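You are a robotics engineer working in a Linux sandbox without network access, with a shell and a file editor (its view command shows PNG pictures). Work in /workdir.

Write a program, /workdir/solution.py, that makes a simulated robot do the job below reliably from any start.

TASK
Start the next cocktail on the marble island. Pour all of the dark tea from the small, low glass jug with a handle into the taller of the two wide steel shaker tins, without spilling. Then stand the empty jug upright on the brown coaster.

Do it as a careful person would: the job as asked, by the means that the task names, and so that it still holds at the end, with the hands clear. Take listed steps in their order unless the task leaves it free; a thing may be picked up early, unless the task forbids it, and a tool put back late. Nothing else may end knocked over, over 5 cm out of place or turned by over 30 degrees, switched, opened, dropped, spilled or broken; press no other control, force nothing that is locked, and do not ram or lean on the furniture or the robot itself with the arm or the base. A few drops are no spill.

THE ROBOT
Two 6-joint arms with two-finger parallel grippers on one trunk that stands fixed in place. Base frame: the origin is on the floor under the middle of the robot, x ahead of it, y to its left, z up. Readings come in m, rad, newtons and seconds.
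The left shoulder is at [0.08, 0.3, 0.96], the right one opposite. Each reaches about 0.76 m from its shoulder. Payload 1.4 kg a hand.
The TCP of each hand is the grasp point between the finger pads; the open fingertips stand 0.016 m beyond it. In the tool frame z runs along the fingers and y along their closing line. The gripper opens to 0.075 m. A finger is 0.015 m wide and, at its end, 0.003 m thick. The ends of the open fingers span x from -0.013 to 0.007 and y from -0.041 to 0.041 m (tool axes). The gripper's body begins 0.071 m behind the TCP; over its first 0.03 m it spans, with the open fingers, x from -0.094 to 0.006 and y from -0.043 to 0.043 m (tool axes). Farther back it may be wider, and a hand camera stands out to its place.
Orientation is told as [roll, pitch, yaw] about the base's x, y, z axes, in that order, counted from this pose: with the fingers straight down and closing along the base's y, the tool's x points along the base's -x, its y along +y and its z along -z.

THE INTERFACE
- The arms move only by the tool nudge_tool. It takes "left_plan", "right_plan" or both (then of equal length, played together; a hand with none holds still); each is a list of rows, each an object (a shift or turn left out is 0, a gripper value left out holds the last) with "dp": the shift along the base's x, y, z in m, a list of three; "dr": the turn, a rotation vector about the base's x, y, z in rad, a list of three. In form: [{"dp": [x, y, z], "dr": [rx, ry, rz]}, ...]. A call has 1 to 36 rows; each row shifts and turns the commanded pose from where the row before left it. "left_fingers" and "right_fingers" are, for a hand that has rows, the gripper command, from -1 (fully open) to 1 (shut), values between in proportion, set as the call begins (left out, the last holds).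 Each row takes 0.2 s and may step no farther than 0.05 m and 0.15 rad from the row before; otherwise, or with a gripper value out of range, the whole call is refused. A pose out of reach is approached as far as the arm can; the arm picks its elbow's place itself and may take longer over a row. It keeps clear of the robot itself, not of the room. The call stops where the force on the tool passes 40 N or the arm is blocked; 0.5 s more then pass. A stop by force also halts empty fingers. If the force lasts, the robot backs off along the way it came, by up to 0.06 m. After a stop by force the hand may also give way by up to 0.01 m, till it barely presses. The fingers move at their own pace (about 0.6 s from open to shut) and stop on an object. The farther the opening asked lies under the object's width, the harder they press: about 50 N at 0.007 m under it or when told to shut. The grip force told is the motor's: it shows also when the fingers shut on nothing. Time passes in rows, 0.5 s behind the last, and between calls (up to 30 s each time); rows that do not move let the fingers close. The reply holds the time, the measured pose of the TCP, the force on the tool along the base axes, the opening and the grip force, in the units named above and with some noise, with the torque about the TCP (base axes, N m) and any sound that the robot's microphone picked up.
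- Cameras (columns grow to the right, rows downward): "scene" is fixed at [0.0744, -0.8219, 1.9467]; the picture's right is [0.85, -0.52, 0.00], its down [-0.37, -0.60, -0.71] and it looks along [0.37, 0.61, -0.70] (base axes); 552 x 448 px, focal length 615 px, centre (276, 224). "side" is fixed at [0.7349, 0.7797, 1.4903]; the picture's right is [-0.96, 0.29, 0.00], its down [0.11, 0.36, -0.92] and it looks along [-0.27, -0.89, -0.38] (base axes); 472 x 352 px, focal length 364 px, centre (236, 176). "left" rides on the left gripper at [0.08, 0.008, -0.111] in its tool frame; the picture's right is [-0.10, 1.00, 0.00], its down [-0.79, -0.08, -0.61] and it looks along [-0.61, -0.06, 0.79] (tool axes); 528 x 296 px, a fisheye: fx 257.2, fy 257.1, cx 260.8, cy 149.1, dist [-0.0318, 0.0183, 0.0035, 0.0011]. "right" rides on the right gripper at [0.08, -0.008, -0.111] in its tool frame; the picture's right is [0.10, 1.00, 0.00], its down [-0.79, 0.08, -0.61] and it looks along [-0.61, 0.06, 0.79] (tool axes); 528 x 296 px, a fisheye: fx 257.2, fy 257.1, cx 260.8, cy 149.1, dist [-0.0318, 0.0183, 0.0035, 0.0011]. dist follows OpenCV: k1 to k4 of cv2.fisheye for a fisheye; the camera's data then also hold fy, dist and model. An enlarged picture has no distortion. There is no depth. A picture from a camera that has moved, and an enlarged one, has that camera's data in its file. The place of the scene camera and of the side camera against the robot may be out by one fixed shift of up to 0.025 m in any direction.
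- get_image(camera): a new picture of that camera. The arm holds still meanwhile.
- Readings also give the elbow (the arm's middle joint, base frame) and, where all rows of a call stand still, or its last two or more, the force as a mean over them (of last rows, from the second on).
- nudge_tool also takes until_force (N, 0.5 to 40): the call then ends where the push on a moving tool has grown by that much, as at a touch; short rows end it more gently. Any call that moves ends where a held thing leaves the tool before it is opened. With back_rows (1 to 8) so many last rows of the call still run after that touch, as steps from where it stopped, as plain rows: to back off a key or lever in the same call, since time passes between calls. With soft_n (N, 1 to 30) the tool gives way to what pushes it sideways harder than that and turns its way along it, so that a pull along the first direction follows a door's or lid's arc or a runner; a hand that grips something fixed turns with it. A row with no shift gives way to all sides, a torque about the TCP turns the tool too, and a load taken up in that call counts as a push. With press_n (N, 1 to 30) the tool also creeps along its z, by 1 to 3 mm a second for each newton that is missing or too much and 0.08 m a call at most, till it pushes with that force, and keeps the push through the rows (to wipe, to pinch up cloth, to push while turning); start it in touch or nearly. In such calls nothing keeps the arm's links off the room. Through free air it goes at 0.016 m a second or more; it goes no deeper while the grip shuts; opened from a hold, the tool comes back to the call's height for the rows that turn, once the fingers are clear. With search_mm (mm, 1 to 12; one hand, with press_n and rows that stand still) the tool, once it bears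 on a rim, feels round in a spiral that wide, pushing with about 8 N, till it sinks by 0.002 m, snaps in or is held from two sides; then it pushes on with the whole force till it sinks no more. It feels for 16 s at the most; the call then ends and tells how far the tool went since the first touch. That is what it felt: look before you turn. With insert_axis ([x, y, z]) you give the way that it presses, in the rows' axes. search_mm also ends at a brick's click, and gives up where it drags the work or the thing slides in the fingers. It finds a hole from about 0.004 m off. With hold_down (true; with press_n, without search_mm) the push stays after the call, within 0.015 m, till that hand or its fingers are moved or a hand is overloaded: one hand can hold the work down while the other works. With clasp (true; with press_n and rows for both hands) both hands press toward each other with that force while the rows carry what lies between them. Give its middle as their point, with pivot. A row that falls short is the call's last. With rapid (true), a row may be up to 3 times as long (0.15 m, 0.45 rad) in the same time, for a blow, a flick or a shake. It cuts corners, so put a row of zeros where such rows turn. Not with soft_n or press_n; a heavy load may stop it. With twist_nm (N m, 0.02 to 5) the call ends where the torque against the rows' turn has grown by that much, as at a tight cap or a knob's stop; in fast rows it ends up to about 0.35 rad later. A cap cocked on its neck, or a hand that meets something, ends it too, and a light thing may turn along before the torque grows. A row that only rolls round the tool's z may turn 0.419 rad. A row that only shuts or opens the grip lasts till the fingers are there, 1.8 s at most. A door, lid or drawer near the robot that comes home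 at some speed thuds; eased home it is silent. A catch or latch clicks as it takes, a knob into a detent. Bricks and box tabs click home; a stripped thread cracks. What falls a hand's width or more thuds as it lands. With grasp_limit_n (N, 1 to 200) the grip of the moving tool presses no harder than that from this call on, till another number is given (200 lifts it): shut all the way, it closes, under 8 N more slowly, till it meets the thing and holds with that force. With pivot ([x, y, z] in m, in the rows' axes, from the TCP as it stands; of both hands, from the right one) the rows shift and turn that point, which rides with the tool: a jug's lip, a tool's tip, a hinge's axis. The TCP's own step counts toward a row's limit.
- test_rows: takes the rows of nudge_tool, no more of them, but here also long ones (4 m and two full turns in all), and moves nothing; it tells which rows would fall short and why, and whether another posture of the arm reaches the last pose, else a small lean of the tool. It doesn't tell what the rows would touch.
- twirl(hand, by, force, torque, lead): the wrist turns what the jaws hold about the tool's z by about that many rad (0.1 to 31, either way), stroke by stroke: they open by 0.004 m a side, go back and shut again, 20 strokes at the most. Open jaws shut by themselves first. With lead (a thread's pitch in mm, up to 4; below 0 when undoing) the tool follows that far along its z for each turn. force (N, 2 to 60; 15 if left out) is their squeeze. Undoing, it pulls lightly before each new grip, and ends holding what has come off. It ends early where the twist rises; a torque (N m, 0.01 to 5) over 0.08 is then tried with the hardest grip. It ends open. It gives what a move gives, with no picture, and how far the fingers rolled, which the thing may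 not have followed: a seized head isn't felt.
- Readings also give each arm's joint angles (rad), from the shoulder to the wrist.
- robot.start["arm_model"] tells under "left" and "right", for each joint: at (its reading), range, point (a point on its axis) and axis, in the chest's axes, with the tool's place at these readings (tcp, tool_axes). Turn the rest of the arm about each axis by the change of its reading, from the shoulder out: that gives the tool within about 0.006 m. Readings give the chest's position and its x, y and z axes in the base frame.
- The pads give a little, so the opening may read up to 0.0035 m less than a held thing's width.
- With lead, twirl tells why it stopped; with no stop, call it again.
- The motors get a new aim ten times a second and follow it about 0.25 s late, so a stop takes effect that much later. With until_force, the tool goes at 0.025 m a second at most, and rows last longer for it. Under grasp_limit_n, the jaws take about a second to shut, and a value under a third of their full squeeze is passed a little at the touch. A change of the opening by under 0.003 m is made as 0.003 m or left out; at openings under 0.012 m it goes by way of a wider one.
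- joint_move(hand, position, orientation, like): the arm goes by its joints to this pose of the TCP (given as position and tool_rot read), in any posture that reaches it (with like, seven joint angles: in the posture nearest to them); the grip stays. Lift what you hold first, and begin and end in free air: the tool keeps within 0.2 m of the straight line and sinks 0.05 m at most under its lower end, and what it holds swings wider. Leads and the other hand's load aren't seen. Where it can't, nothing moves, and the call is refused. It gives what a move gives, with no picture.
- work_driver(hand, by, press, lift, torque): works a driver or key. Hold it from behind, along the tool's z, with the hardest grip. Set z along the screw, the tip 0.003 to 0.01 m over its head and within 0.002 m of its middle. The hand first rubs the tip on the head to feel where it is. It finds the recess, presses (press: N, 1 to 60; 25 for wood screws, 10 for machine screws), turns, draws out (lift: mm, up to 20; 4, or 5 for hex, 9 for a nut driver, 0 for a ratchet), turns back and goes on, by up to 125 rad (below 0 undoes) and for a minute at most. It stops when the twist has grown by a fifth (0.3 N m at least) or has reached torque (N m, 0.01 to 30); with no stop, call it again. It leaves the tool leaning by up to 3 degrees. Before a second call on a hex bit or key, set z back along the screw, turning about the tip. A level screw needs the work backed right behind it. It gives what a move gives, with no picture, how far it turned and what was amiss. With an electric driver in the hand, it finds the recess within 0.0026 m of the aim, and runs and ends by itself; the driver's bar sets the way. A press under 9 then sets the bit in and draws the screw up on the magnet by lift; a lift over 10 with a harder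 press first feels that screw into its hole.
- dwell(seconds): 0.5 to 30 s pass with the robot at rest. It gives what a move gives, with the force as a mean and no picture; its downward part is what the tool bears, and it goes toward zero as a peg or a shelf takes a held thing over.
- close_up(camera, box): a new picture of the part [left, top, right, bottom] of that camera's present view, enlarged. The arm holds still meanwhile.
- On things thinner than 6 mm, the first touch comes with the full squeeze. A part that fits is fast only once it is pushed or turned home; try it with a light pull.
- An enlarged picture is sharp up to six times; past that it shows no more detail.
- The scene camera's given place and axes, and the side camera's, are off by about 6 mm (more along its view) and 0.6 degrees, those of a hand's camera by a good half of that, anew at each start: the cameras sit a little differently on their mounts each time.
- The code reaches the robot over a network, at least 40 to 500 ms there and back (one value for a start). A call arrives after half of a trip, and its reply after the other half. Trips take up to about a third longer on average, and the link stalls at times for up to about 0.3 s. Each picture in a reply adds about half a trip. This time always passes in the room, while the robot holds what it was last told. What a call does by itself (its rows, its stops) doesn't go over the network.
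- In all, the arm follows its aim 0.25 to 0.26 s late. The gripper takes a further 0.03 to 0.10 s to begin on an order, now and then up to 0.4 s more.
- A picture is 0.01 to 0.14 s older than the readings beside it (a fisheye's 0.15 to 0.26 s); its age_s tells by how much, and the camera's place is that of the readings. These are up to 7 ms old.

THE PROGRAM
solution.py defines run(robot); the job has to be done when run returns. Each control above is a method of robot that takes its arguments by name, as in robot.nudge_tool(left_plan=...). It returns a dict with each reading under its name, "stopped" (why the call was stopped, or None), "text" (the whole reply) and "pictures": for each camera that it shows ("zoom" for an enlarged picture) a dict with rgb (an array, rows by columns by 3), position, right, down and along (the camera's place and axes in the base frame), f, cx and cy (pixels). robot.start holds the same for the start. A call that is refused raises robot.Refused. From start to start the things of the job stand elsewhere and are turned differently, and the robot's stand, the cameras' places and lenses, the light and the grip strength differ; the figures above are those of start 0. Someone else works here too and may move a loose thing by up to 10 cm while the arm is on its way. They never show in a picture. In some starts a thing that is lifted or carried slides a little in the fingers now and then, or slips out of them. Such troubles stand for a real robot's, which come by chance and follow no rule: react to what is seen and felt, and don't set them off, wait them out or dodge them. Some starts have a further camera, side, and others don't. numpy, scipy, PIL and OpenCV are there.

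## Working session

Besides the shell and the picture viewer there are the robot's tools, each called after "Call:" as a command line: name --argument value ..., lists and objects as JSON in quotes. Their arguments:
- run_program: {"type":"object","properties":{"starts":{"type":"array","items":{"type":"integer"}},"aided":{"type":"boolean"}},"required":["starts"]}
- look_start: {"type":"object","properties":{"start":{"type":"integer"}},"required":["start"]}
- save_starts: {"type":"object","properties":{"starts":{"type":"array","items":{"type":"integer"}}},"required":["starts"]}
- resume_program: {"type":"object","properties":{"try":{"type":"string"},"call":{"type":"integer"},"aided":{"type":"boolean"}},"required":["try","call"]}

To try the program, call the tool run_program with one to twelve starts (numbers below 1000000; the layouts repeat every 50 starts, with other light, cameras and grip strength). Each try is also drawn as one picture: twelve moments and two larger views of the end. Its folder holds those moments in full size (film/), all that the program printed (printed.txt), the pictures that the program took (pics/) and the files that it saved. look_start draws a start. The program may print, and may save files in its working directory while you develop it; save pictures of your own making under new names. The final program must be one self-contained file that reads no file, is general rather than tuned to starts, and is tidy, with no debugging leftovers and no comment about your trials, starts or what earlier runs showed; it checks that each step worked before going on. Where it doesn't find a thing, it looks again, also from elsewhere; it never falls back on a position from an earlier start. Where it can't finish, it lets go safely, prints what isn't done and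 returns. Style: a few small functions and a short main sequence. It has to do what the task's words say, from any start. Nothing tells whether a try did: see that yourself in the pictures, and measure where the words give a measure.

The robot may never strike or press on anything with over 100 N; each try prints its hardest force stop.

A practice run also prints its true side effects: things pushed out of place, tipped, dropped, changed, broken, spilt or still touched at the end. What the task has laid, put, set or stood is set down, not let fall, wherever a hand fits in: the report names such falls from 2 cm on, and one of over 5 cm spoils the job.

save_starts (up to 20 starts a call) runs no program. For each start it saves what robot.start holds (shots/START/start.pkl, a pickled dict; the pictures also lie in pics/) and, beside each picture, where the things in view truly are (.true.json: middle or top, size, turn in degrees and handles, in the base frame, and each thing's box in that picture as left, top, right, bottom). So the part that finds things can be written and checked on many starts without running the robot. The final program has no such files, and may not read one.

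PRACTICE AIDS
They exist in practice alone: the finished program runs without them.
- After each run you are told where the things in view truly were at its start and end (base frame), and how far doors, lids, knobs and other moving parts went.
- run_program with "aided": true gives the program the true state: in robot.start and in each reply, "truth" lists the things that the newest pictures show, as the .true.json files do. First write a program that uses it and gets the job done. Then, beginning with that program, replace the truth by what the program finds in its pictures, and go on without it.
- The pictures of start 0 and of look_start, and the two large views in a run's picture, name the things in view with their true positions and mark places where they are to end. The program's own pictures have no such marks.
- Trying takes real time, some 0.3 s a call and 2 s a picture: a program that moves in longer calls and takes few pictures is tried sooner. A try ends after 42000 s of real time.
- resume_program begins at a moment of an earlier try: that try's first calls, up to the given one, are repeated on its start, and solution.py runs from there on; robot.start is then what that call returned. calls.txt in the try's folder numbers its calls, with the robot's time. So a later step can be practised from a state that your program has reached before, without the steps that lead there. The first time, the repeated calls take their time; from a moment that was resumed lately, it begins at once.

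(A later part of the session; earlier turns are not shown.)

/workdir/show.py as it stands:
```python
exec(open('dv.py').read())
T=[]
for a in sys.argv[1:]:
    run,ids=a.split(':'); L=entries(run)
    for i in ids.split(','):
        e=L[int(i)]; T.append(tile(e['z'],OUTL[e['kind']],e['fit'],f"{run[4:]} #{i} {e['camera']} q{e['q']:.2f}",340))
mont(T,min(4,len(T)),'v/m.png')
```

```bash
cd /workdir; python brief.py '013_start[1357]'; python brief.py '013_start30'; python brief.py '013_start38' | cut -c1-2500; head -14 runs/013_start2/text.txt;  head -16 runs/013_start13/text.txt
```

```text
== 013_start1
take right H | g1t.24 | lifted 32 | g2t.20 | g3t.24 | err[9,2,15] | err[13,0,9] | g3t-.03 | land | g5t.06 | down [-11,-7,-1,0] | put off by [1,4,-7] | #16 right coaster s13 q0.19  g[0,2,0] t[1,13,21] yNone
== 013_start3
#3 right jug s25 q0.15  g[21,5,40] t[17,11,40] y-2 | #4 right coaster s25 q0.21  g[31,3,51] t[23,5,51] yNone | take right H | #5 right jug s13 q0.15  g[9,14,34] t[8,12,34] y-2 | g8t.14 | lifted 26 | STOP None ["right hand out of reach,approached as far as the arm can: row 11 (row 11: the arm can't take that | g7t.41 | g6t.20 | err[22,6,6] | err[30,12,7] | g7t.00 | land | #13 right coaster s13 q0.23  g[-17,23,20] t[-1,21,44] yNone | g5t.01 | STOP None ['right hand out of reach,approached as far as the arm can: row 6 (row 6: the arm is stretched; sho | STOP None ['right hand out of reach,approached as far as the arm can: row 5 (row 5: the arm is stretched; sho | STOP None ['right hand out of reach,approached as far as the arm can: row 4 (row 4: the arm is stretched; sho | down [8,-33,-14,-2,0] | put off by [-1,1,-11] | #15 right jug s13 q0.15  g[8,4,13] t[0,26,45] y-2 | #16 right coaster s13 q0.19  g[-3,1,3] t[-4,22,46] yNone
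== 013_start5
#3 right jug s25 q0.24  g[18,-44,-9] t[-3,-5,-9] y1 | #4 right coaster s25 q0.24  g[21,-42,-11] t[0,-5,-11] yNone | take right W | lifted 21 | down [-11,0,1] | put off by [1,4,8] | take right H | g1(#14 q0.20 [-1,1,21] [-1.0,1.0,-0.0])t.17 | lifted 9 | g-9(#16 q0.16 [-2,1,21] [-0.0,-9.0,-0.0])t.25 | #17 right tall tin s8 q0.12 REJECT g[5,5,0] t[0,-5,-8] yNone | #18 scene tall tin s20 q0.17  g[17,-23,42] t[4,79,42] yNone | g-14(#19 q0.13 [-3,1,22] [-0.0,-14.0,-0.0])t.14 | measure right tall tin out of view | measure right tall tin out of view | measure right tall tin out of view | measure right tall tin out of view | PRINT Trouble while pouring the tea into the tall tin: the right hand lost sight of the tall tin. | let_go | set_aside right right | down [-11,-5,-2,0,3] | put off by [14,7,21] | take right H | g0t.03 | lifted 25 | g-2t.18 | #34 right tall tin s8 q0.18  g[0,6,2] t[-1,-4,-7] yNone | g0t.14 | err[-4,-1,10] | err[-5,-5,5] | g-2t-.04 | land | g2t.03 | down [-6,-3,0] | put off by [4,4,4] | #40 right coaster s13 q0.18  g[1,-1,1] t[3,-4,-4] yNone
== 013_start7
#3 right jug s25 q0.2  g[-22,3,-34] t[-9,-12,-34] y6 | #4 right coaster s25 q0.26  g[-37,3,-52] t[-25,-12,-52] yNone | measure left coaster out of view | take left W | #7 left jug s8 q0.12  g[-1,2,-4] t[1,6,-5] y-0 | STOP stopped in row 10 (left hand): the held thing left the tool; the commanded pose is now the measured one [ | PRINT Trouble while pouring the tea into the tall tin: the jug slipped out of the fingers. | let_go | #11 right jug s25 q0.21  g[-14,-19,-31] t[-10,-14,-34] y7 | #12 right coaster s25 q0.26  g[-31,-19,-47] t[-28,-13,-50] yNone | measure left coaster out of view | take left H | g1t.36 | lifted 30 | down [-13,-4,-1,0] | put off by [5,-1,-3] | #21 right coaster s25 q0.26  g[-31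,-16,-47] t[-29,-15,-49] yNone | take right H | g4t.10 | lifted 24 | g-5t.18 | #27 right tall tin s8 q0.15 REJECT g[-4,-4,8] t[11,-14,-8] yNone | #28 scene tall tin s20 q0.17  g[-22,-10,32] t[80,38,32] yNone | g-8(#29 q0.18 [-4,-1,-8] [-0.0,-8.0,-0.0])t.22 | #30 right tall tin s13 q0.08 REJECT g[-16,17,-28] t[87,63,-44] yNone | #32 right tall tin s13 q0.18  g[0,-2,-2] t[15,-12,-18] yNone | g-10(#33 q0.16 [3,-1,-8] [-0.0,-10.0,-2.0])t.17 | #34 right tall tin s8 q0.12 REJECT g[-4,-3,10] t[11,-15,-8] yNone | #35 scene tall tin s20 q0.18  g[-23,-11,33] t[77,29,33] yNone | g-8(#36 q0.16 [-3,-1,-8] [-0.0,-8.0,-0.0])t.24 | #37 right tall tin s13 q0.1 REJECT g[-20,26,-32] t[81,60,-50] yNone | #39 right tall tin s13 q0.17  g[0,1,0] t[15,-11,-19] yNone | g-8t.16 | #41 right tall tin s8 q0.14 REJECT g[-4,-4,10] t[11,-15,-9] yNone | #42 scene tall tin s20 q0.17  g[-27,-11,38] t[71,29,38] yNone | g-8t.22 | #44 right tall tin s13 q0.08 REJECT g[-13,25,-29] t[85,62,-47] yNone | #46 right tall tin s13 q0.18  g[1,0,0] t[16,-11,-18] yNone | g-9(#47 q0.16 [1,-1,-8] [-0.0,-9.0,-2.0])t.15 | #48 right tall tin s8 q0.13 REJECT g[-5,-3,10] t[11,-15,-9] yNone | #49 scene tall tin s20 q0.19  g[-21,-10,31] t[77,30,31] yNone | g-9(#50 q0.15 [-3,-1,-8] [-0.0,-9.0,-0.0])t.23 | PRINT Trouble while pouring the tea into the tall tin: there is still tea in the jug. | let_go | set_aside right right | down [-10,-8,-2,-2,0] | put off by [8,7,8] | #54 right jug s25 q0.21  g[-28,6,-19] t[-6,-5,-37] y3 | #55 right coaster s25 q0.25  g[-47,-2,-29] t[-29,-17,-47] yNone | take right H | g-8(#58 q0.18 [-9,-2,20] [5.0,-8.0,1.0])t.69 | lifted 16 | STOP stopped in row 8 (right hand): the held thing left the tool; the commanded pose is now the measured one [ | PRINT Trouble while pouring the tea into the tall tin: the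 jug slipped out of the fingers. | let_go | #63 right coaster s25 q0.26  g[-40,-8,-33] t[-28,-15,-49] yNone | take right H | #64 right jug s13 q0.2  g[8,-9,-21] t[18,-6,-21] y2 | g-2t.12 | lifted 32 | g-3t.21 | #69 right tall tin s8 q0.15 REJECT g[-4,-3,7] t[10,-15,-10] yNone | #70 scene tall tin s20 q0.17  g[-22,-10,34] t[74,32,34] yNone | g-3t.23 | #72 right tall tin s13 q0.1 REJECT g[-5,-3,-20] t[93,35,-36] yNone | g-1t.23 | #76 right tall tin s8 q0.19  g[-4,-4,9] t[10,-15,-9] yNone | g0t.12 | err[-19,-19,33] | err[-25,-19,23] | g6(#78 q0.15 [-4,-1,-8] [-0.0,6.0,-0.0])t-.03 | land | #79 right coaster s13 q0.26  g[24,0,-10] t[15,-9,-19] yNone | g7(#80 q0.17 [-3,-1,-9] [-0.0,7.0,-0.0])t.03 | down [-8,-1,0] | put off by [3,4,5] | #82 right coaster s13 q0.19  g[-2,2,0] t[13,-7,-19] yNone
== 013_start30
#5 left jug s25 q0.17  g[16,-3,7] t[2,1,7] y-64 | measure left coaster out of view | take left W | lifted 34 | STOP None ["left hand out of reach,approached as far as the arm can: row 20 (row 20: the arm can't take that  | STOP None ["left hand out of reach,approached as far as the arm can: row 4 (row 4: the arm can't take that po | STOP None ["left hand out of reach,approached as far as the arm can: row 3 (row 3: the arm can't take that po | STOP None ["left hand out of reach,approached as far as the arm can: row 3 (row 3: the arm can't take that po | down [-30,-3,0,0] | STOP None ["left hand out of reach,approached as far as the arm can: row 5 (row 5: the arm can't take that po | put off by [-7,1,-5] | take right H | g2t.25 | lifted 25 | g1t.15 | g2t.27 | err[-1,-6,29] | err[2,-5,20] | g1t-.01 | land | g2t.04 | down [-13,-4,-1,0] | put off by [7,6,-3] | #24 right coaster s13 q0.19  g[1,1,0] t[-2,-1,9] yNone
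== 013_start38
#5 left jug s25 q0.21  g[-5,11,-43] t[-21,15,-42] y-0 | take left W | STOP None ["left hand out of reach,approached as far as the arm can: row 13 (row 13: the arm can't take that  | #7 left jug s13 q0.06 REJECT g[-15,39,7] t[-16,38,7] y171 | #9 left jug s13 q0.21  g[12,22,-14] t[11,22,-14] y-1 | STOP None ["left hand out of reach,approached as far as the arm can: row 11 (row 11: the arm can't take that  | STOP None ["left hand out of reach,approached as far as the arm can: row 5 (row 5: the arm can't take that po | STOP None ['left hand out of reach,approached as far as the arm can: row 3 (row 3: the arm is stretched; shor | #10 left jug s8 q0.05 REJECT g[5,1,-5] t[19,22,-15] y-12 | PRINT Trouble while pouring the tea into the tall tin: the jug is no longer in front of the fingers. | let_go | STOP None ["left hand out of reach,approached as far as the arm can: row 2 (row 2: the arm can't take that po | #17 left jug s25 q0.18  g[-6,10,-41] t[-21,15,-41] y-17 | take left W | #19 left jug s13 q0.21  g[8,21,-26] t[8,21,-26] y0 | STOP stopped in row 14 (left hand): the arm was blocked; the commanded pose is now the measured one [] | STOP None ['left hand out of reach,approached as far as the arm can: row 2 (row 2: the arm is stretched; shor | #20 left jug s8 q0.18  g[-1,5,6] t[8,24,-16] y71 | STOP None ['left hand out of reach,approached as far as the arm can: row 2 (row 2: the arm is stretched; shor | STOP None ["left hand out of reach,approached as far as the arm can: row 2 (row 2: the arm can't take that po | STOP None ["left hand out of reach,approached as far as the arm can: row 2 (row 2: the arm can't take that po | PRINT Trouble while pouring the tea into the tall tin: the jug slipped out of the fingers. | let_go | STOP None ["left hand out of reach,approached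 as far as the arm can: row 2 (row 2: the arm can't take that po | #24 right jug s25 q0.18  g[-9,-10,42] t[0,12,26] y-2 | #25 right coaster s25 q0.24  g[-5,-7,46] t[9,16,29] yNone | #26 left jug s25 q0.17  g[-6,10,-41] t[-21,15,-41] y-18 | #27 left coaster s25 q0.23  g[-12,11,-36] t[-13,15,-36] yNone | take left W | #28 left jug s13 q0.21  g[7,21,-25] t[6,21,-24] y-1 | STOP stopped in row 3 (left hand): the arm was blocked; the commanded pose is now the measured one [] | #29 left jug s8 q0.18  g[15,-8,10] t[22,11,-11] y101 | PRINT Trouble while pouring the tea into the tall tin: the jug is no longer in front of the fingers. | let_go | STOP None ['left hand out of reach,approached as far as the arm c
  0     0 pour
  0     0 survey right
  4     5   #0 scene tall tin s20 q0.36  -guess [1, -1, -1] -true [4, 6, -1] 
  6     5   #1 scene jug s20 q0.22  -guess [-1, -1, -3] -true [5, 4, -2] yaw-1 tilt0
  8     5   #2 scene coaster s20 q0.37  -guess [4, -4, -6] -true [11, 2, -6] 
 12    14   #3 right jug s25 q0.22  -guess [2, 9, 4] -true [5, 15, 4] yaw-4 tilt3
 13    14   #4 right coaster s25 q0.26  -guess [2, 11, 12] -true [10, 15, 12] 
 18    24   #5 left jug s25 q0.17  -guess [-4, -24, 40] -true [0, -8, 40] yaw1 tilt1
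 19    24   #6 left coaster s25 q0.27  -guess [0, -25, 25] -true [6, -14, 25] 
 19    24 take left W
 22    29   #7 left jug s13 q0.21  -guess [7, -18, 25] -true [-8, -15, 26] yaw0 tilt5
 22    29 PRINT Trouble while pouring the tea into the tall tin: the jug stands badly for this grip.
 22    29 let_go
 25    39 pour
  0     0 pour
  0     0 survey right
  4     5   #0 scene tall tin s20 q0.35  -guess [-3, -6, 7] -true [21, 14, 7] 
  6     5   #1 scene jug s20 q0.13  -guess [-3, -6, 8] -true [25, 13, 8] yaw-0 tilt0
  8     5   #2 scene coaster s20 q0.30  -guess [0, -2, 3] -true [27, 23, 3] 
 12    14   #3 right jug s25 q0.23  -guess [-37, -10, -13] -true [-8, 9, -13] yaw3 tilt5
 13    14   #4 right coaster s25 q0.25  -guess [-40, -10, 3] -true [-12, 16, 3] 
 18    24   #5 left jug s25 q0.24  -guess [-10, -31, -2] -true [-11, -15, -2] yaw-4 tilt4
 18    24   measure left coaster out of view
 18    24 take left H
 18    24 PRINT Trouble while pouring the tea into the tall tin: the left arm has no clear way.
 18    24 let_go
 19    28 pour
 19    28 survey right
 21    28   #6 scene tall tin s20 q0.35  -guess [-3, -6, 8] -true [21, 14, 8] 
 23    28   #7 scene jug s20 q0.13  -guess [-5, -9, 11] -true [24, 10, 12] yaw-1 tilt0
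```

```bash
cd /workdir && python show.py 013_start5:14,16,17,18 013_start7:27,28,32,58 013_start30:5 013_start38:17,20,29; grep -h "STOP None" runs/013_start{3,30,38}/text.txt | cut -c22-330 | awk '!s[substr($0,60,60)]++' | head -8; sed -n '/take left W/,/let_go/p' runs/013_start38/text.txt | cut -c1-100 | sed -n '12,32p'
```

```text
 ["right hand out of reach, approached as far as the arm can: row 11 (row 11: the arm can't take that pose from this posture; short by 0.006 m and 0.0 rad)"]
 ['right hand out of reach, approached as far as the arm can: row 6 (row 6: the arm is stretched; short by 0.004 m and 0.0 rad)']
 ['right hand out of reach, approached as far as the arm can: row 5 (row 5: the arm is stretched; short by 0.004 m and 0.0 rad)']
 ['right hand out of reach, approached as far as the arm can: row 4 (row 4: the arm is stretched; short by 0.007 m and 0.017 rad)']
 ["left hand out of reach, approached as far as the arm can: row 20 (row 20: the arm can't take that pose from this posture; short by 0.002 m and 0.052 rad)"]
 ["left hand out of reach, approached as far as the arm can: row 4 (row 4: the arm can't take that pose from this posture; short by 0.005 m and 0.017 rad)"]
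 ["left hand out of reach, approached as far as the arm can: row 3 (row 3: the arm can't take that pose from this posture; short by 0.007 m and 0.017 rad)"]
 ["left hand out of reach, approached as far as the arm can: row 5 (row 5: the arm can't take that pose from this posture; short by 0.004 m and 0.0 rad)"]
 34    45 let_go
 54    75 take left W
 57    80   #19 left jug s13 q0.21  -guess [8, 21, -26] -true [8, 21, -26] yaw0 tilt4
 58    86   STOP stopped in row 14 (left hand): the arm was blocked; the commanded pose is now the m
 60    89   STOP None ['left hand out of reach, approached as far as the arm can: row 2 (row 2: the 
 62    90   #20 left jug s8 q0.18  -guess [-1, 5, 6] -true [8, 24, -16] yaw71 tilt4
 63    92   STOP None ['left hand out of reach, approached as far as the arm can: row 2 (row 2: the 
 64    93   STOP None ["left hand out of reach, approached as far as the arm can: row 2 (row 2: the 
 65    94   STOP None ["left hand out of reach, approached as far as the arm can: row 2 (row 2: the 
 67    97 PRINT Trouble while pouring the tea into the tall tin: the jug slipped out of the fingers.
 67    97 let_go
 87   123 take left W
 90   129   #28 left jug s13 q0.21  -guess [7, 21, -25] -true [6, 21, -24] yaw-1 tilt4
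 92   136   STOP stopped in row 3 (left hand): the arm was blocked; the commanded pose is now the me
 95   138   #29 left jug s8 q0.18  -guess [15, -8, 10] -true [22, 11, -11] yaw101 tilt5
 95   138 PRINT Trouble while pouring the tea into the tall tin: the jug is no longer in front of th
 95   138 let_go
115   167 take left W
116   172   STOP None ["left hand out of reach, approached as far as the arm can: row 13 (row 13: th
118   174   #37 left jug s13 q0.12  -guess [-24, 34, 1] -true [-25, 33, 1] yaw167 tilt9
118   174 PRINT Trouble while pouring the tea into the tall tin: the left arm has no clear way.
```

View /workdir/v/m.png

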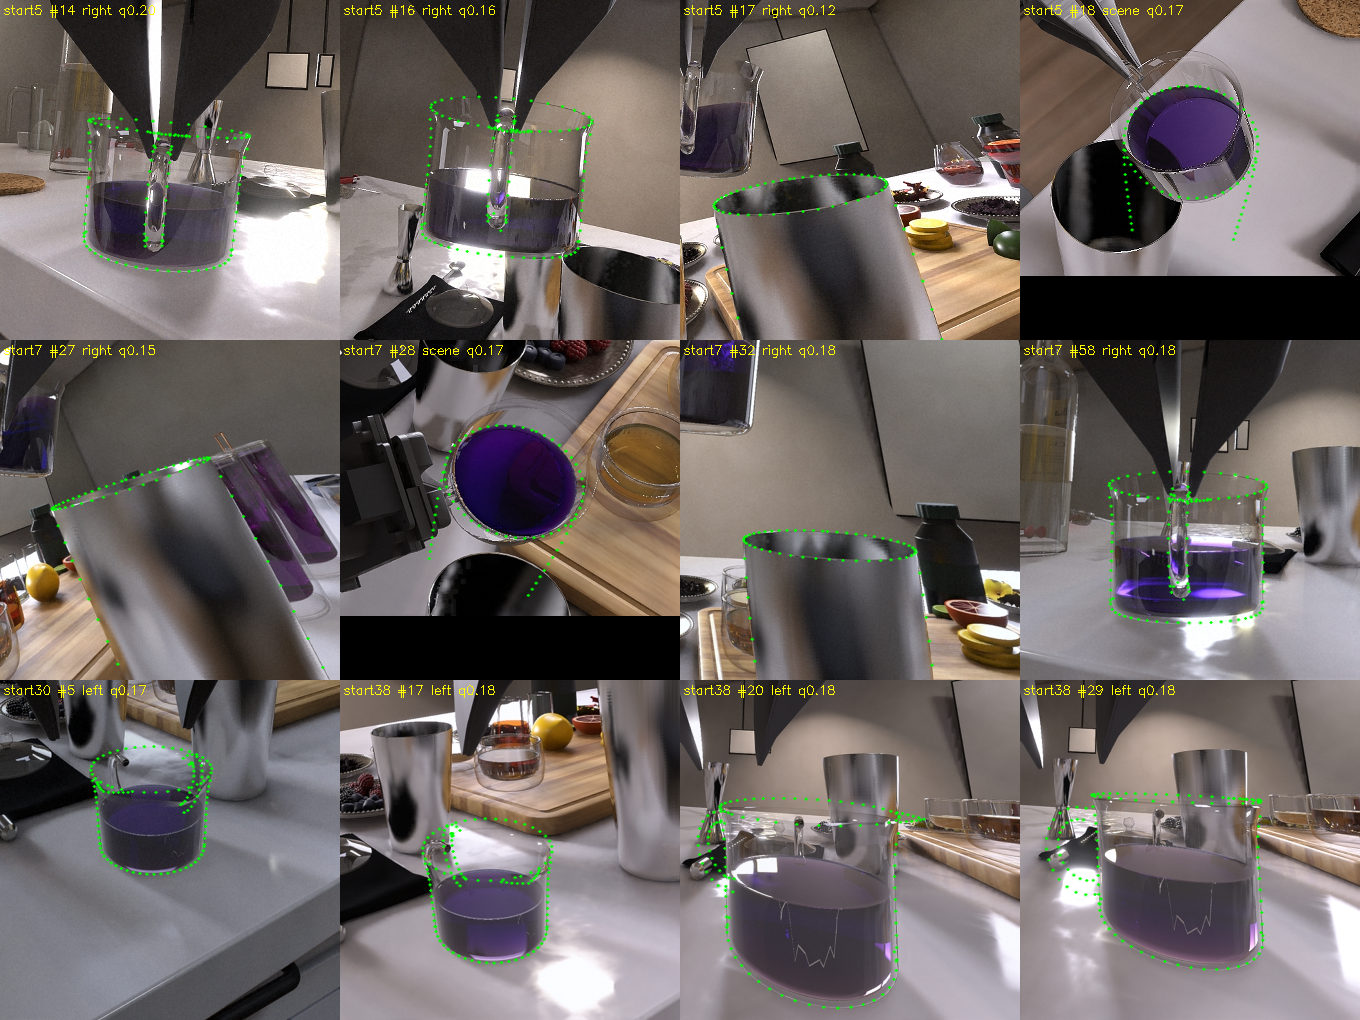

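```bash
cd /workdir && cat mk.sh && wc -l src/*.py && cat src/a_geom.py
```

```text
#!/bin/bash
cd /workdir; if [ "$1" = final ]; then cat src/[a-e]_*.py > solution.py; else cat src/[a-e]_*.py harness.py > solution.py; fi; python -c "import solution" && wc -l solution.py
  295 src/a_geom.py
  156 src/b_fit.py
  159 src/c_find.py
   94 src/d_hand.py
  191 src/e_job.py
  895 total
"""Pour the tea from the glass jug into the tall shaker tin, then stand the jug on the coaster.

The jug is wider than the gripper opens, so it is held by its handle and tipped sideways. If the
handle does not face the pouring hand, the jug is first turned on the counter. Poses are 4x4
matrices in the base frame; a thing's origin is the middle of its foot, and the jug's x axis points
from the handle to the spout.
"""
from contextlib import suppress
from itertools import product
from typing import Callable, NamedTuple

import cv2
import numpy as np
from scipy.spatial.transform import Rotation

UP = np.array([0.0, 0.0, 1.0])
COUNTER_Z = 0.915
JUG_RIM, JUG_WALL, JUG_HEIGHT = 0.046, 0.041, 0.066
TIN_RIM, TIN_HEIGHT = 0.0465, 0.175
COASTER_RADIUS, COASTER_HEIGHT = 0.05, 0.006
SHOULDER = {"left": np.array([0.06, 0.3, 0.96]), "right": np.array([0.06, -0.3, 0.96])}
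CLEARANCE = 0.015
OPENING = 0.034


class Trouble(Exception):
    """A step did not work."""


# ---------------------------------------------------------------- poses

def frame(position=(0, 0, 0), rotvec=(0, 0, 0)):
    """Pose (or stack of poses) from a position and a rotation vector."""
    position, rotvec = np.broadcast_arrays(np.asarray(position, float), np.asarray(rotvec, float))
    stack = position.shape[:-1]
    pose = np.zeros(stack + (4, 4))
    pose[..., :3, :3] = Rotation.from_rotvec(rotvec.reshape(-1, 3).copy()).as_matrix().reshape(stack + (3, 3))
    pose[..., :3, 3], pose[..., 3, 3] = position, 1
    return pose


def level(angle):
    """Horizontal unit vector(s) at this angle from the x axis."""
    return np.stack([np.cos(angle), np.sin(angle), np.zeros_like(angle, float)], -1)


def upright(position, yaw=0.0):
    return frame(position, np.multiply.outer(yaw, UP))


def tool(position, heading, tilt):
    """Hand pose with the fingers raised by tilt from straight down, towards the heading."""
    return upright(position, heading) @ frame(rotvec=(0, np.pi - tilt, 0))


def shifted(pose, by):
    return frame(by) @ pose


def apply(pose, points):
    return points @ pose[..., :3, :3].swapaxes(-1, -2) + pose[..., None, :3, 3]


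def place_of(pose):
    return pose[..., :3, 3]


def angle_of(vector):
    return np.arctan2(vector[..., 1], vector[..., 0])


def yaw_of(pose):
    return angle_of(pose[..., :3, 0])


def wrap(angle):
    return (angle + np.pi) % (2 * np.pi) - np.pi


def apart(a, b):
    """Horizontal distance between two poses."""
    return np.linalg.norm((place_of(a) - place_of(b))[..., :2], axis=-1)


def bearing(name, pose):
    """Direction in which the pose lies from this arm's shoulder."""
    return angle_of(place_of(pose) - SHOULDER[name])


def stood_up(pose, point):
    """The pose made upright, with this point of it left in place."""
    turned = upright((0, 0, 0), yaw_of(pose))
    return shifted(turned, (apply(pose, point) - apply(turned, point))[0])


def drawn_back(pose, by, up=0.0):
    """The hand's pose moved back from where its fingers point, and up."""
    return shifted(pose, up * UP - by * level(angle_of(pose[:3, 2])))


def step_between(a, b):
    """Shift and turn (base axes) that lead from pose a to pose b."""
    turn = b[..., :3, :3] @ a[..., :3, :3].swapaxes(-1, -2)
    return place_of(b) - place_of(a), Rotation.from_matrix(turn).as_rotvec()


def along(waypoints, at):
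    """Poses on the straight legs through the waypoints, at these fractional indices."""
    waypoints = np.asarray(waypoints)
    leg = np.minimum(np.asarray(at).astype(int), len(waypoints) - 2)
    shift, turn = step_between(waypoints[leg], waypoints[leg + 1])
    part = (at - leg)[:, None]
    poses = frame(rotvec=part * turn) @ waypoints[leg]
    poses[:, :3, 3] = place_of(waypoints[leg]) + part * shift
    return poses


# ---------------------------------------------------------------- reach and clearance

GRIP_TILT = np.radians(60)
HANDLE_GRIP = tool((-0.059, 0, 0.044), 0.0, GRIP_TILT)
HAND_BALLS = np.array([
    [-0.003, 0, 0.0, 0.02], [-0.02, 0, -0.035, 0.035], [-0.02, 0, -0.075, 0.05], [-0.065, 0, -0.07, 0.05],
    [-0.044, 0, -0.125, 0.04], [-0.044, 0, -0.17, 0.05], [0.08, 0, -0.111, 0.018], [0.04, 0, -0.115, 0.012]])
JUG_POINTS = np.concatenate([radius * level(np.linspace(0, 2 * np.pi, 16, endpoint=False)) + height * UP
                             for radius, height in ((JUG_WALL, 0), (JUG_WALL, 0.03), (JUG_RIM, JUG_HEIGHT))])


def wall_grip(angle, side):
    """Pinch on the jug's wall at this angle from the spout, the jug to the right (1) or left (-1)."""
    return tool(JUG_WALL * level(angle) + 0.061 * UP, angle - side * np.pi / 2, GRIP_TILT)


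def levelled(grip):
    """The grip as it is once the jug has swung back upright about the pinch."""
    return tool(place_of(grip), angle_of(grip[:3, 2]), GRIP_TILT)


def droop(grip):
    """How far the jug's foot hangs down for having swung about the pinch."""
    return -apply(levelled(grip) @ np.linalg.inv(grip), JUG_POINTS)[:, 2].min()


def arm_slack(name, poses):
    """Reach to spare in m (0.1 m for each rad to a joint's end), and balls round the forearm."""
    upper, fore, link = 0.264, 0.2522, 0.0737
    wrist = place_of(poses) - 0.044 * poses[..., :3, 0] - 0.167 * poses[..., :3, 2] - SHOULDER[name]
    out = level(angle_of(wrist))
    across = np.cross(UP, out)
    fingers, camera_side = poses[..., :3, 2], poses[..., :3, 0]
    pitch = np.arctan2((fingers * out).sum(-1), fingers[..., 2]) % (2 * np.pi)
    sway = np.arcsin(np.clip((fingers * across).sum(-1), -1, 1))
    forward = (wrist * out).sum(-1) - 0.02 - link * np.sin(pitch)
    height = wrist[..., 2] - link * np.cos(pitch)
    span = np.hypot(forward, height)
    bend = np.arccos(np.clip((span ** 2 - upper ** 2 - fore ** 2) / (2 * upper * fore), -1, 1))
    lean = np.arctan2(forward, height) - np.arctan2(fore * np.sin(bend), upper + fore * np.cos(bend))
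    unrolled = np.cos(pitch)[..., None] * out - np.sin(pitch)[..., None] * UP
    roll = np.arccos(np.clip((camera_side * unrolled).sum(-1), -1, 1))
    joints = np.minimum.reduce([1.536 - abs(pitch - lean - bend - 0.24), 1.536 - abs(sway), 2.059 - roll, 2.8 - bend])
    back = np.array([0.0, 0.07, 0.14])
    forearm = (SHOULDER[name] + (0.02 + forward[..., None] - back * np.sin(lean + bend)[..., None])[..., None] * out[..., None, :]
               + (height[..., None] - back * np.cos(lean + bend)[..., None])[..., None] * UP)
    return np.minimum(upper + fore - span, 0.1 * joints), forearm


def gap_to(posts, points, radii=0.0):
    """Least distance from balls to upright cylinders (x, y, radius, top)."""
    gap = np.full(points.shape[:-2], np.inf)
    for x, y, radius, top in posts:
        beside, above = np.hypot(points[..., 0] - x, points[..., 1] - y) - radius, points[..., 2] - top
        distance = np.hypot(np.maximum(beside, 0), np.maximum(above, 0)) + np.minimum(np.maximum(beside, above), 0)
        gap = np.minimum(gap, (distance - radii).min(-1))
    return gap


def margin(name, poses, posts):
    """How safely the arm takes these poses, in m: below 0 it falls short or comes too near a post."""
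    slack, forearm = arm_slack(name, poses)
    gap = np.minimum(gap_to(posts, apply(poses, HAND_BALLS[:, :3]), HAND_BALLS[:, 3]), gap_to(posts, forearm, 0.04))
    return np.minimum(slack - 0.004, gap - CLEARANCE)


def path_risk(name, waypoints, posts, grip=None):
    """The least margin on a path, with the jug in the hand if a grip is given, and how long it runs tight."""
    poses = along(waypoints, np.linspace(0, len(waypoints) - 1, 12 * len(waypoints)))
    margins = margin(name, poses[2:], posts)
    if grip is not None:
        margins = np.minimum(margins, gap_to(posts, apply(poses[2:] @ np.linalg.inv(grip), JUG_POINTS)) - 0.008)
    lengths = np.linalg.norm(np.diff(place_of(poses[1:]), axis=0), axis=1)
    return margins.min(), lengths @ (np.maximum(0.025 - margins, 0) + 0.003) ** 2


# ---------------------------------------------------------------- plans

POUR_TILTS = np.radians(np.arange(0, 121, 10.0))
LIP_HEIGHTS = np.array([0.095, 0.093, 0.087, 0.077, 0.065, 0.052, 0.04, 0.03, 0.024, 0.021, 0.021, 0.021, 0.021])


def pour_poses(tin, headings, swings, short):
    """Jug poses that tip it to its right with the lip over the tin's middle.

    The heading and the lip's place on the rim (its swing towards the spout) each run from a first
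    to a last value; short draws the lip towards the arm while the jug is still high.
    """
    part = np.linspace(0, 1, len(POUR_TILTS))
    heading = headings[0] + part * (headings[1] - headings[0])
    lip_angle = swings[0] + part * (swings[1] - swings[0]) - np.pi / 2
    outward = level(heading + lip_angle)
    inward = -level(bearing("right", tin))
    pulled = short * np.interp(POUR_TILTS, np.radians([0, 25, 60, 90]), [3, 1, 1, 0])
    lip = place_of(tin) + np.outer(TIN_HEIGHT + LIP_HEIGHTS, UP) + np.outer(pulled, inward)
    tipped = frame(lip, POUR_TILTS[:, None] * np.cross(UP, outward))
    return tipped @ upright((0, 0, 0), heading) @ frame(-JUG_RIM * level(lip_angle) - JUG_HEIGHT * UP)


def plan_pour(tin, grip, posts):
    """The settings of pour_poses that leave the right arm most to spare, and their margin."""
    headings = bearing("right", tin) + np.radians([-35, -20, -10, 0, 15])
    options = list(product(product(headings, headings), product(np.radians([-35, -20]), np.radians([-15, -5, 5])),
                           (0.0, 0.008, 0.016)))
    margins = margin("right", np.array([pour_poses(tin, *option) for option in options]) @ grip, posts).min(-1)
    strain = np.array([0.4 * short + 0.003 * abs(h[1] - h[0]) - 0.002 * s[0] for h, s, short in options])
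    best = np.argmax(np.minimum(margins, 0.015) - strain)
    return options[best], margins[best]


def beside(tin):
    """The jug's pose a little above the tin and to its left, from where the right hand sees the tin's mouth."""
    radial = bearing("right", tin)
    place = place_of(tin) + (TIN_HEIGHT + 0.04) * UP - 0.07 * level(radial) + 0.09 * level(radial + np.pi / 2)
    return upright(place, radial)


def overhead(name, pose):
    """The jug's pose over this place, higher than the tin and within this arm's reach."""
    reach = min(np.linalg.norm((place_of(pose) - SHOULDER[name])[:2]), 0.58)
    return upright(SHOULDER[name] + reach * level(bearing(name, pose)) + 0.166 * UP, bearing(name, pose))


def lifted(name, pose, height=0.025):
    """The pose raised, and drawn in a little since the arm reaches less far higher up."""
    return shifted(pose, height * (UP - 0.5 * level(bearing(name, pose))))


def hold_margin(name, jugs, grip, posts):
    """Margin for holding the jug where it stands and just above."""
    poses = jugs @ grip
    return np.minimum(margin(name, poses, posts), margin(name, lifted(name, poses, 0.04), posts))


def free_spots(jug, tin, coaster):
    """Places near the jug, in the strip between tin and coaster, where it can stand and be turned."""
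    x, y, z = place_of(jug)
    nearest = min(x, place_of(coaster)[0] + 0.03)
    spots = upright([(u, y + v, z) for u in np.linspace(nearest, x, 4) for v in np.arange(-0.08, 0.081, 0.02)])
    free = (apart(spots, tin) > 0.15) & (apart(spots, coaster) > 0.115)
    between = (place_of(spots)[:, 1] > place_of(tin)[1]) & (place_of(spots)[:, 1] < place_of(coaster)[1])
    return np.concatenate([place_of(spots[free & between]), [place_of(jug)]])


def plan_move(jug, spots, posts, taker, holds):
    """Of these holds (hand, grip) the best one and a new pose for the jug, its handle turned towards the taker."""
    yaws = np.radians(np.arange(-180, 180, 6.0))
    goals = upright(np.repeat(spots, len(yaws), 0), np.tile(yaws, len(spots)))
    askew = abs(wrap(yaw_of(goals) - bearing(taker, goals)))
    ready = hold_margin(taker, goals, HANDLE_GRIP, posts)
    worth = np.minimum(ready, 0.03) - 0.1 * np.maximum(askew - 0.2, 0) - 0.05 * apart(goals, jug)
    worth -= 0.002 * abs(wrap(yaw_of(goals) - yaw_of(jug)))
    options = []
    for name, grip in holds:
        least = np.minimum(hold_margin(name, goals, grip, posts), max(hold_margin(name, jug, grip, posts), 0.001))
        score = np.where(least > 0, worth + np.minimum(least, 0.02) + 0.01 * (grip is HANDLE_GRIP), -np.inf)
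        options += [(score[k], name, grip, goals[k]) for k in np.argsort(-score)[:5] if least[k] > 0]
    for _, name, grip, goal in sorted(options, key=lambda option: -option[0]):
        if path_risk(name, [lifted(name, jug @ grip), lifted(name, goal @ grip)], posts, grip)[0] > -0.003:
            return name, grip, goal
    raise Trouble("no hand can move the jug to a good place")


def possible_holds(jug, posts):
    """Each hand and grip with which the jug can be taken as it stands."""
    grips = [HANDLE_GRIP] + [wall_grip(sign * angle, side) for angle in np.radians(np.arange(35, 136, 10.0))
                             for sign in (1, -1) for side in (1, -1)]
    return [(name, grip) for name, grip in product(SHOULDER, grips) if hold_margin(name, jug, grip, posts) > 0]


def plan_landing(name, coaster, grip, posts):
    """The jug's pose on the coaster that this arm reaches best, and its margin."""
    radial = bearing(name, coaster)
    turn, short = np.array(list(product(np.radians(np.arange(-40, 41, 5.0)), (0.005, 0.01)))).T
    jugs = upright(place_of(coaster) + COASTER_HEIGHT * UP - np.outer(short, level(radial)), radial + turn)
    margins = hold_margin(name, jugs, grip, posts)
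    best = np.argmax(np.minimum(margins, 0.02) - 0.8 * short - 0.002 * abs(turn))
    return jugs[best], margins[best]
```

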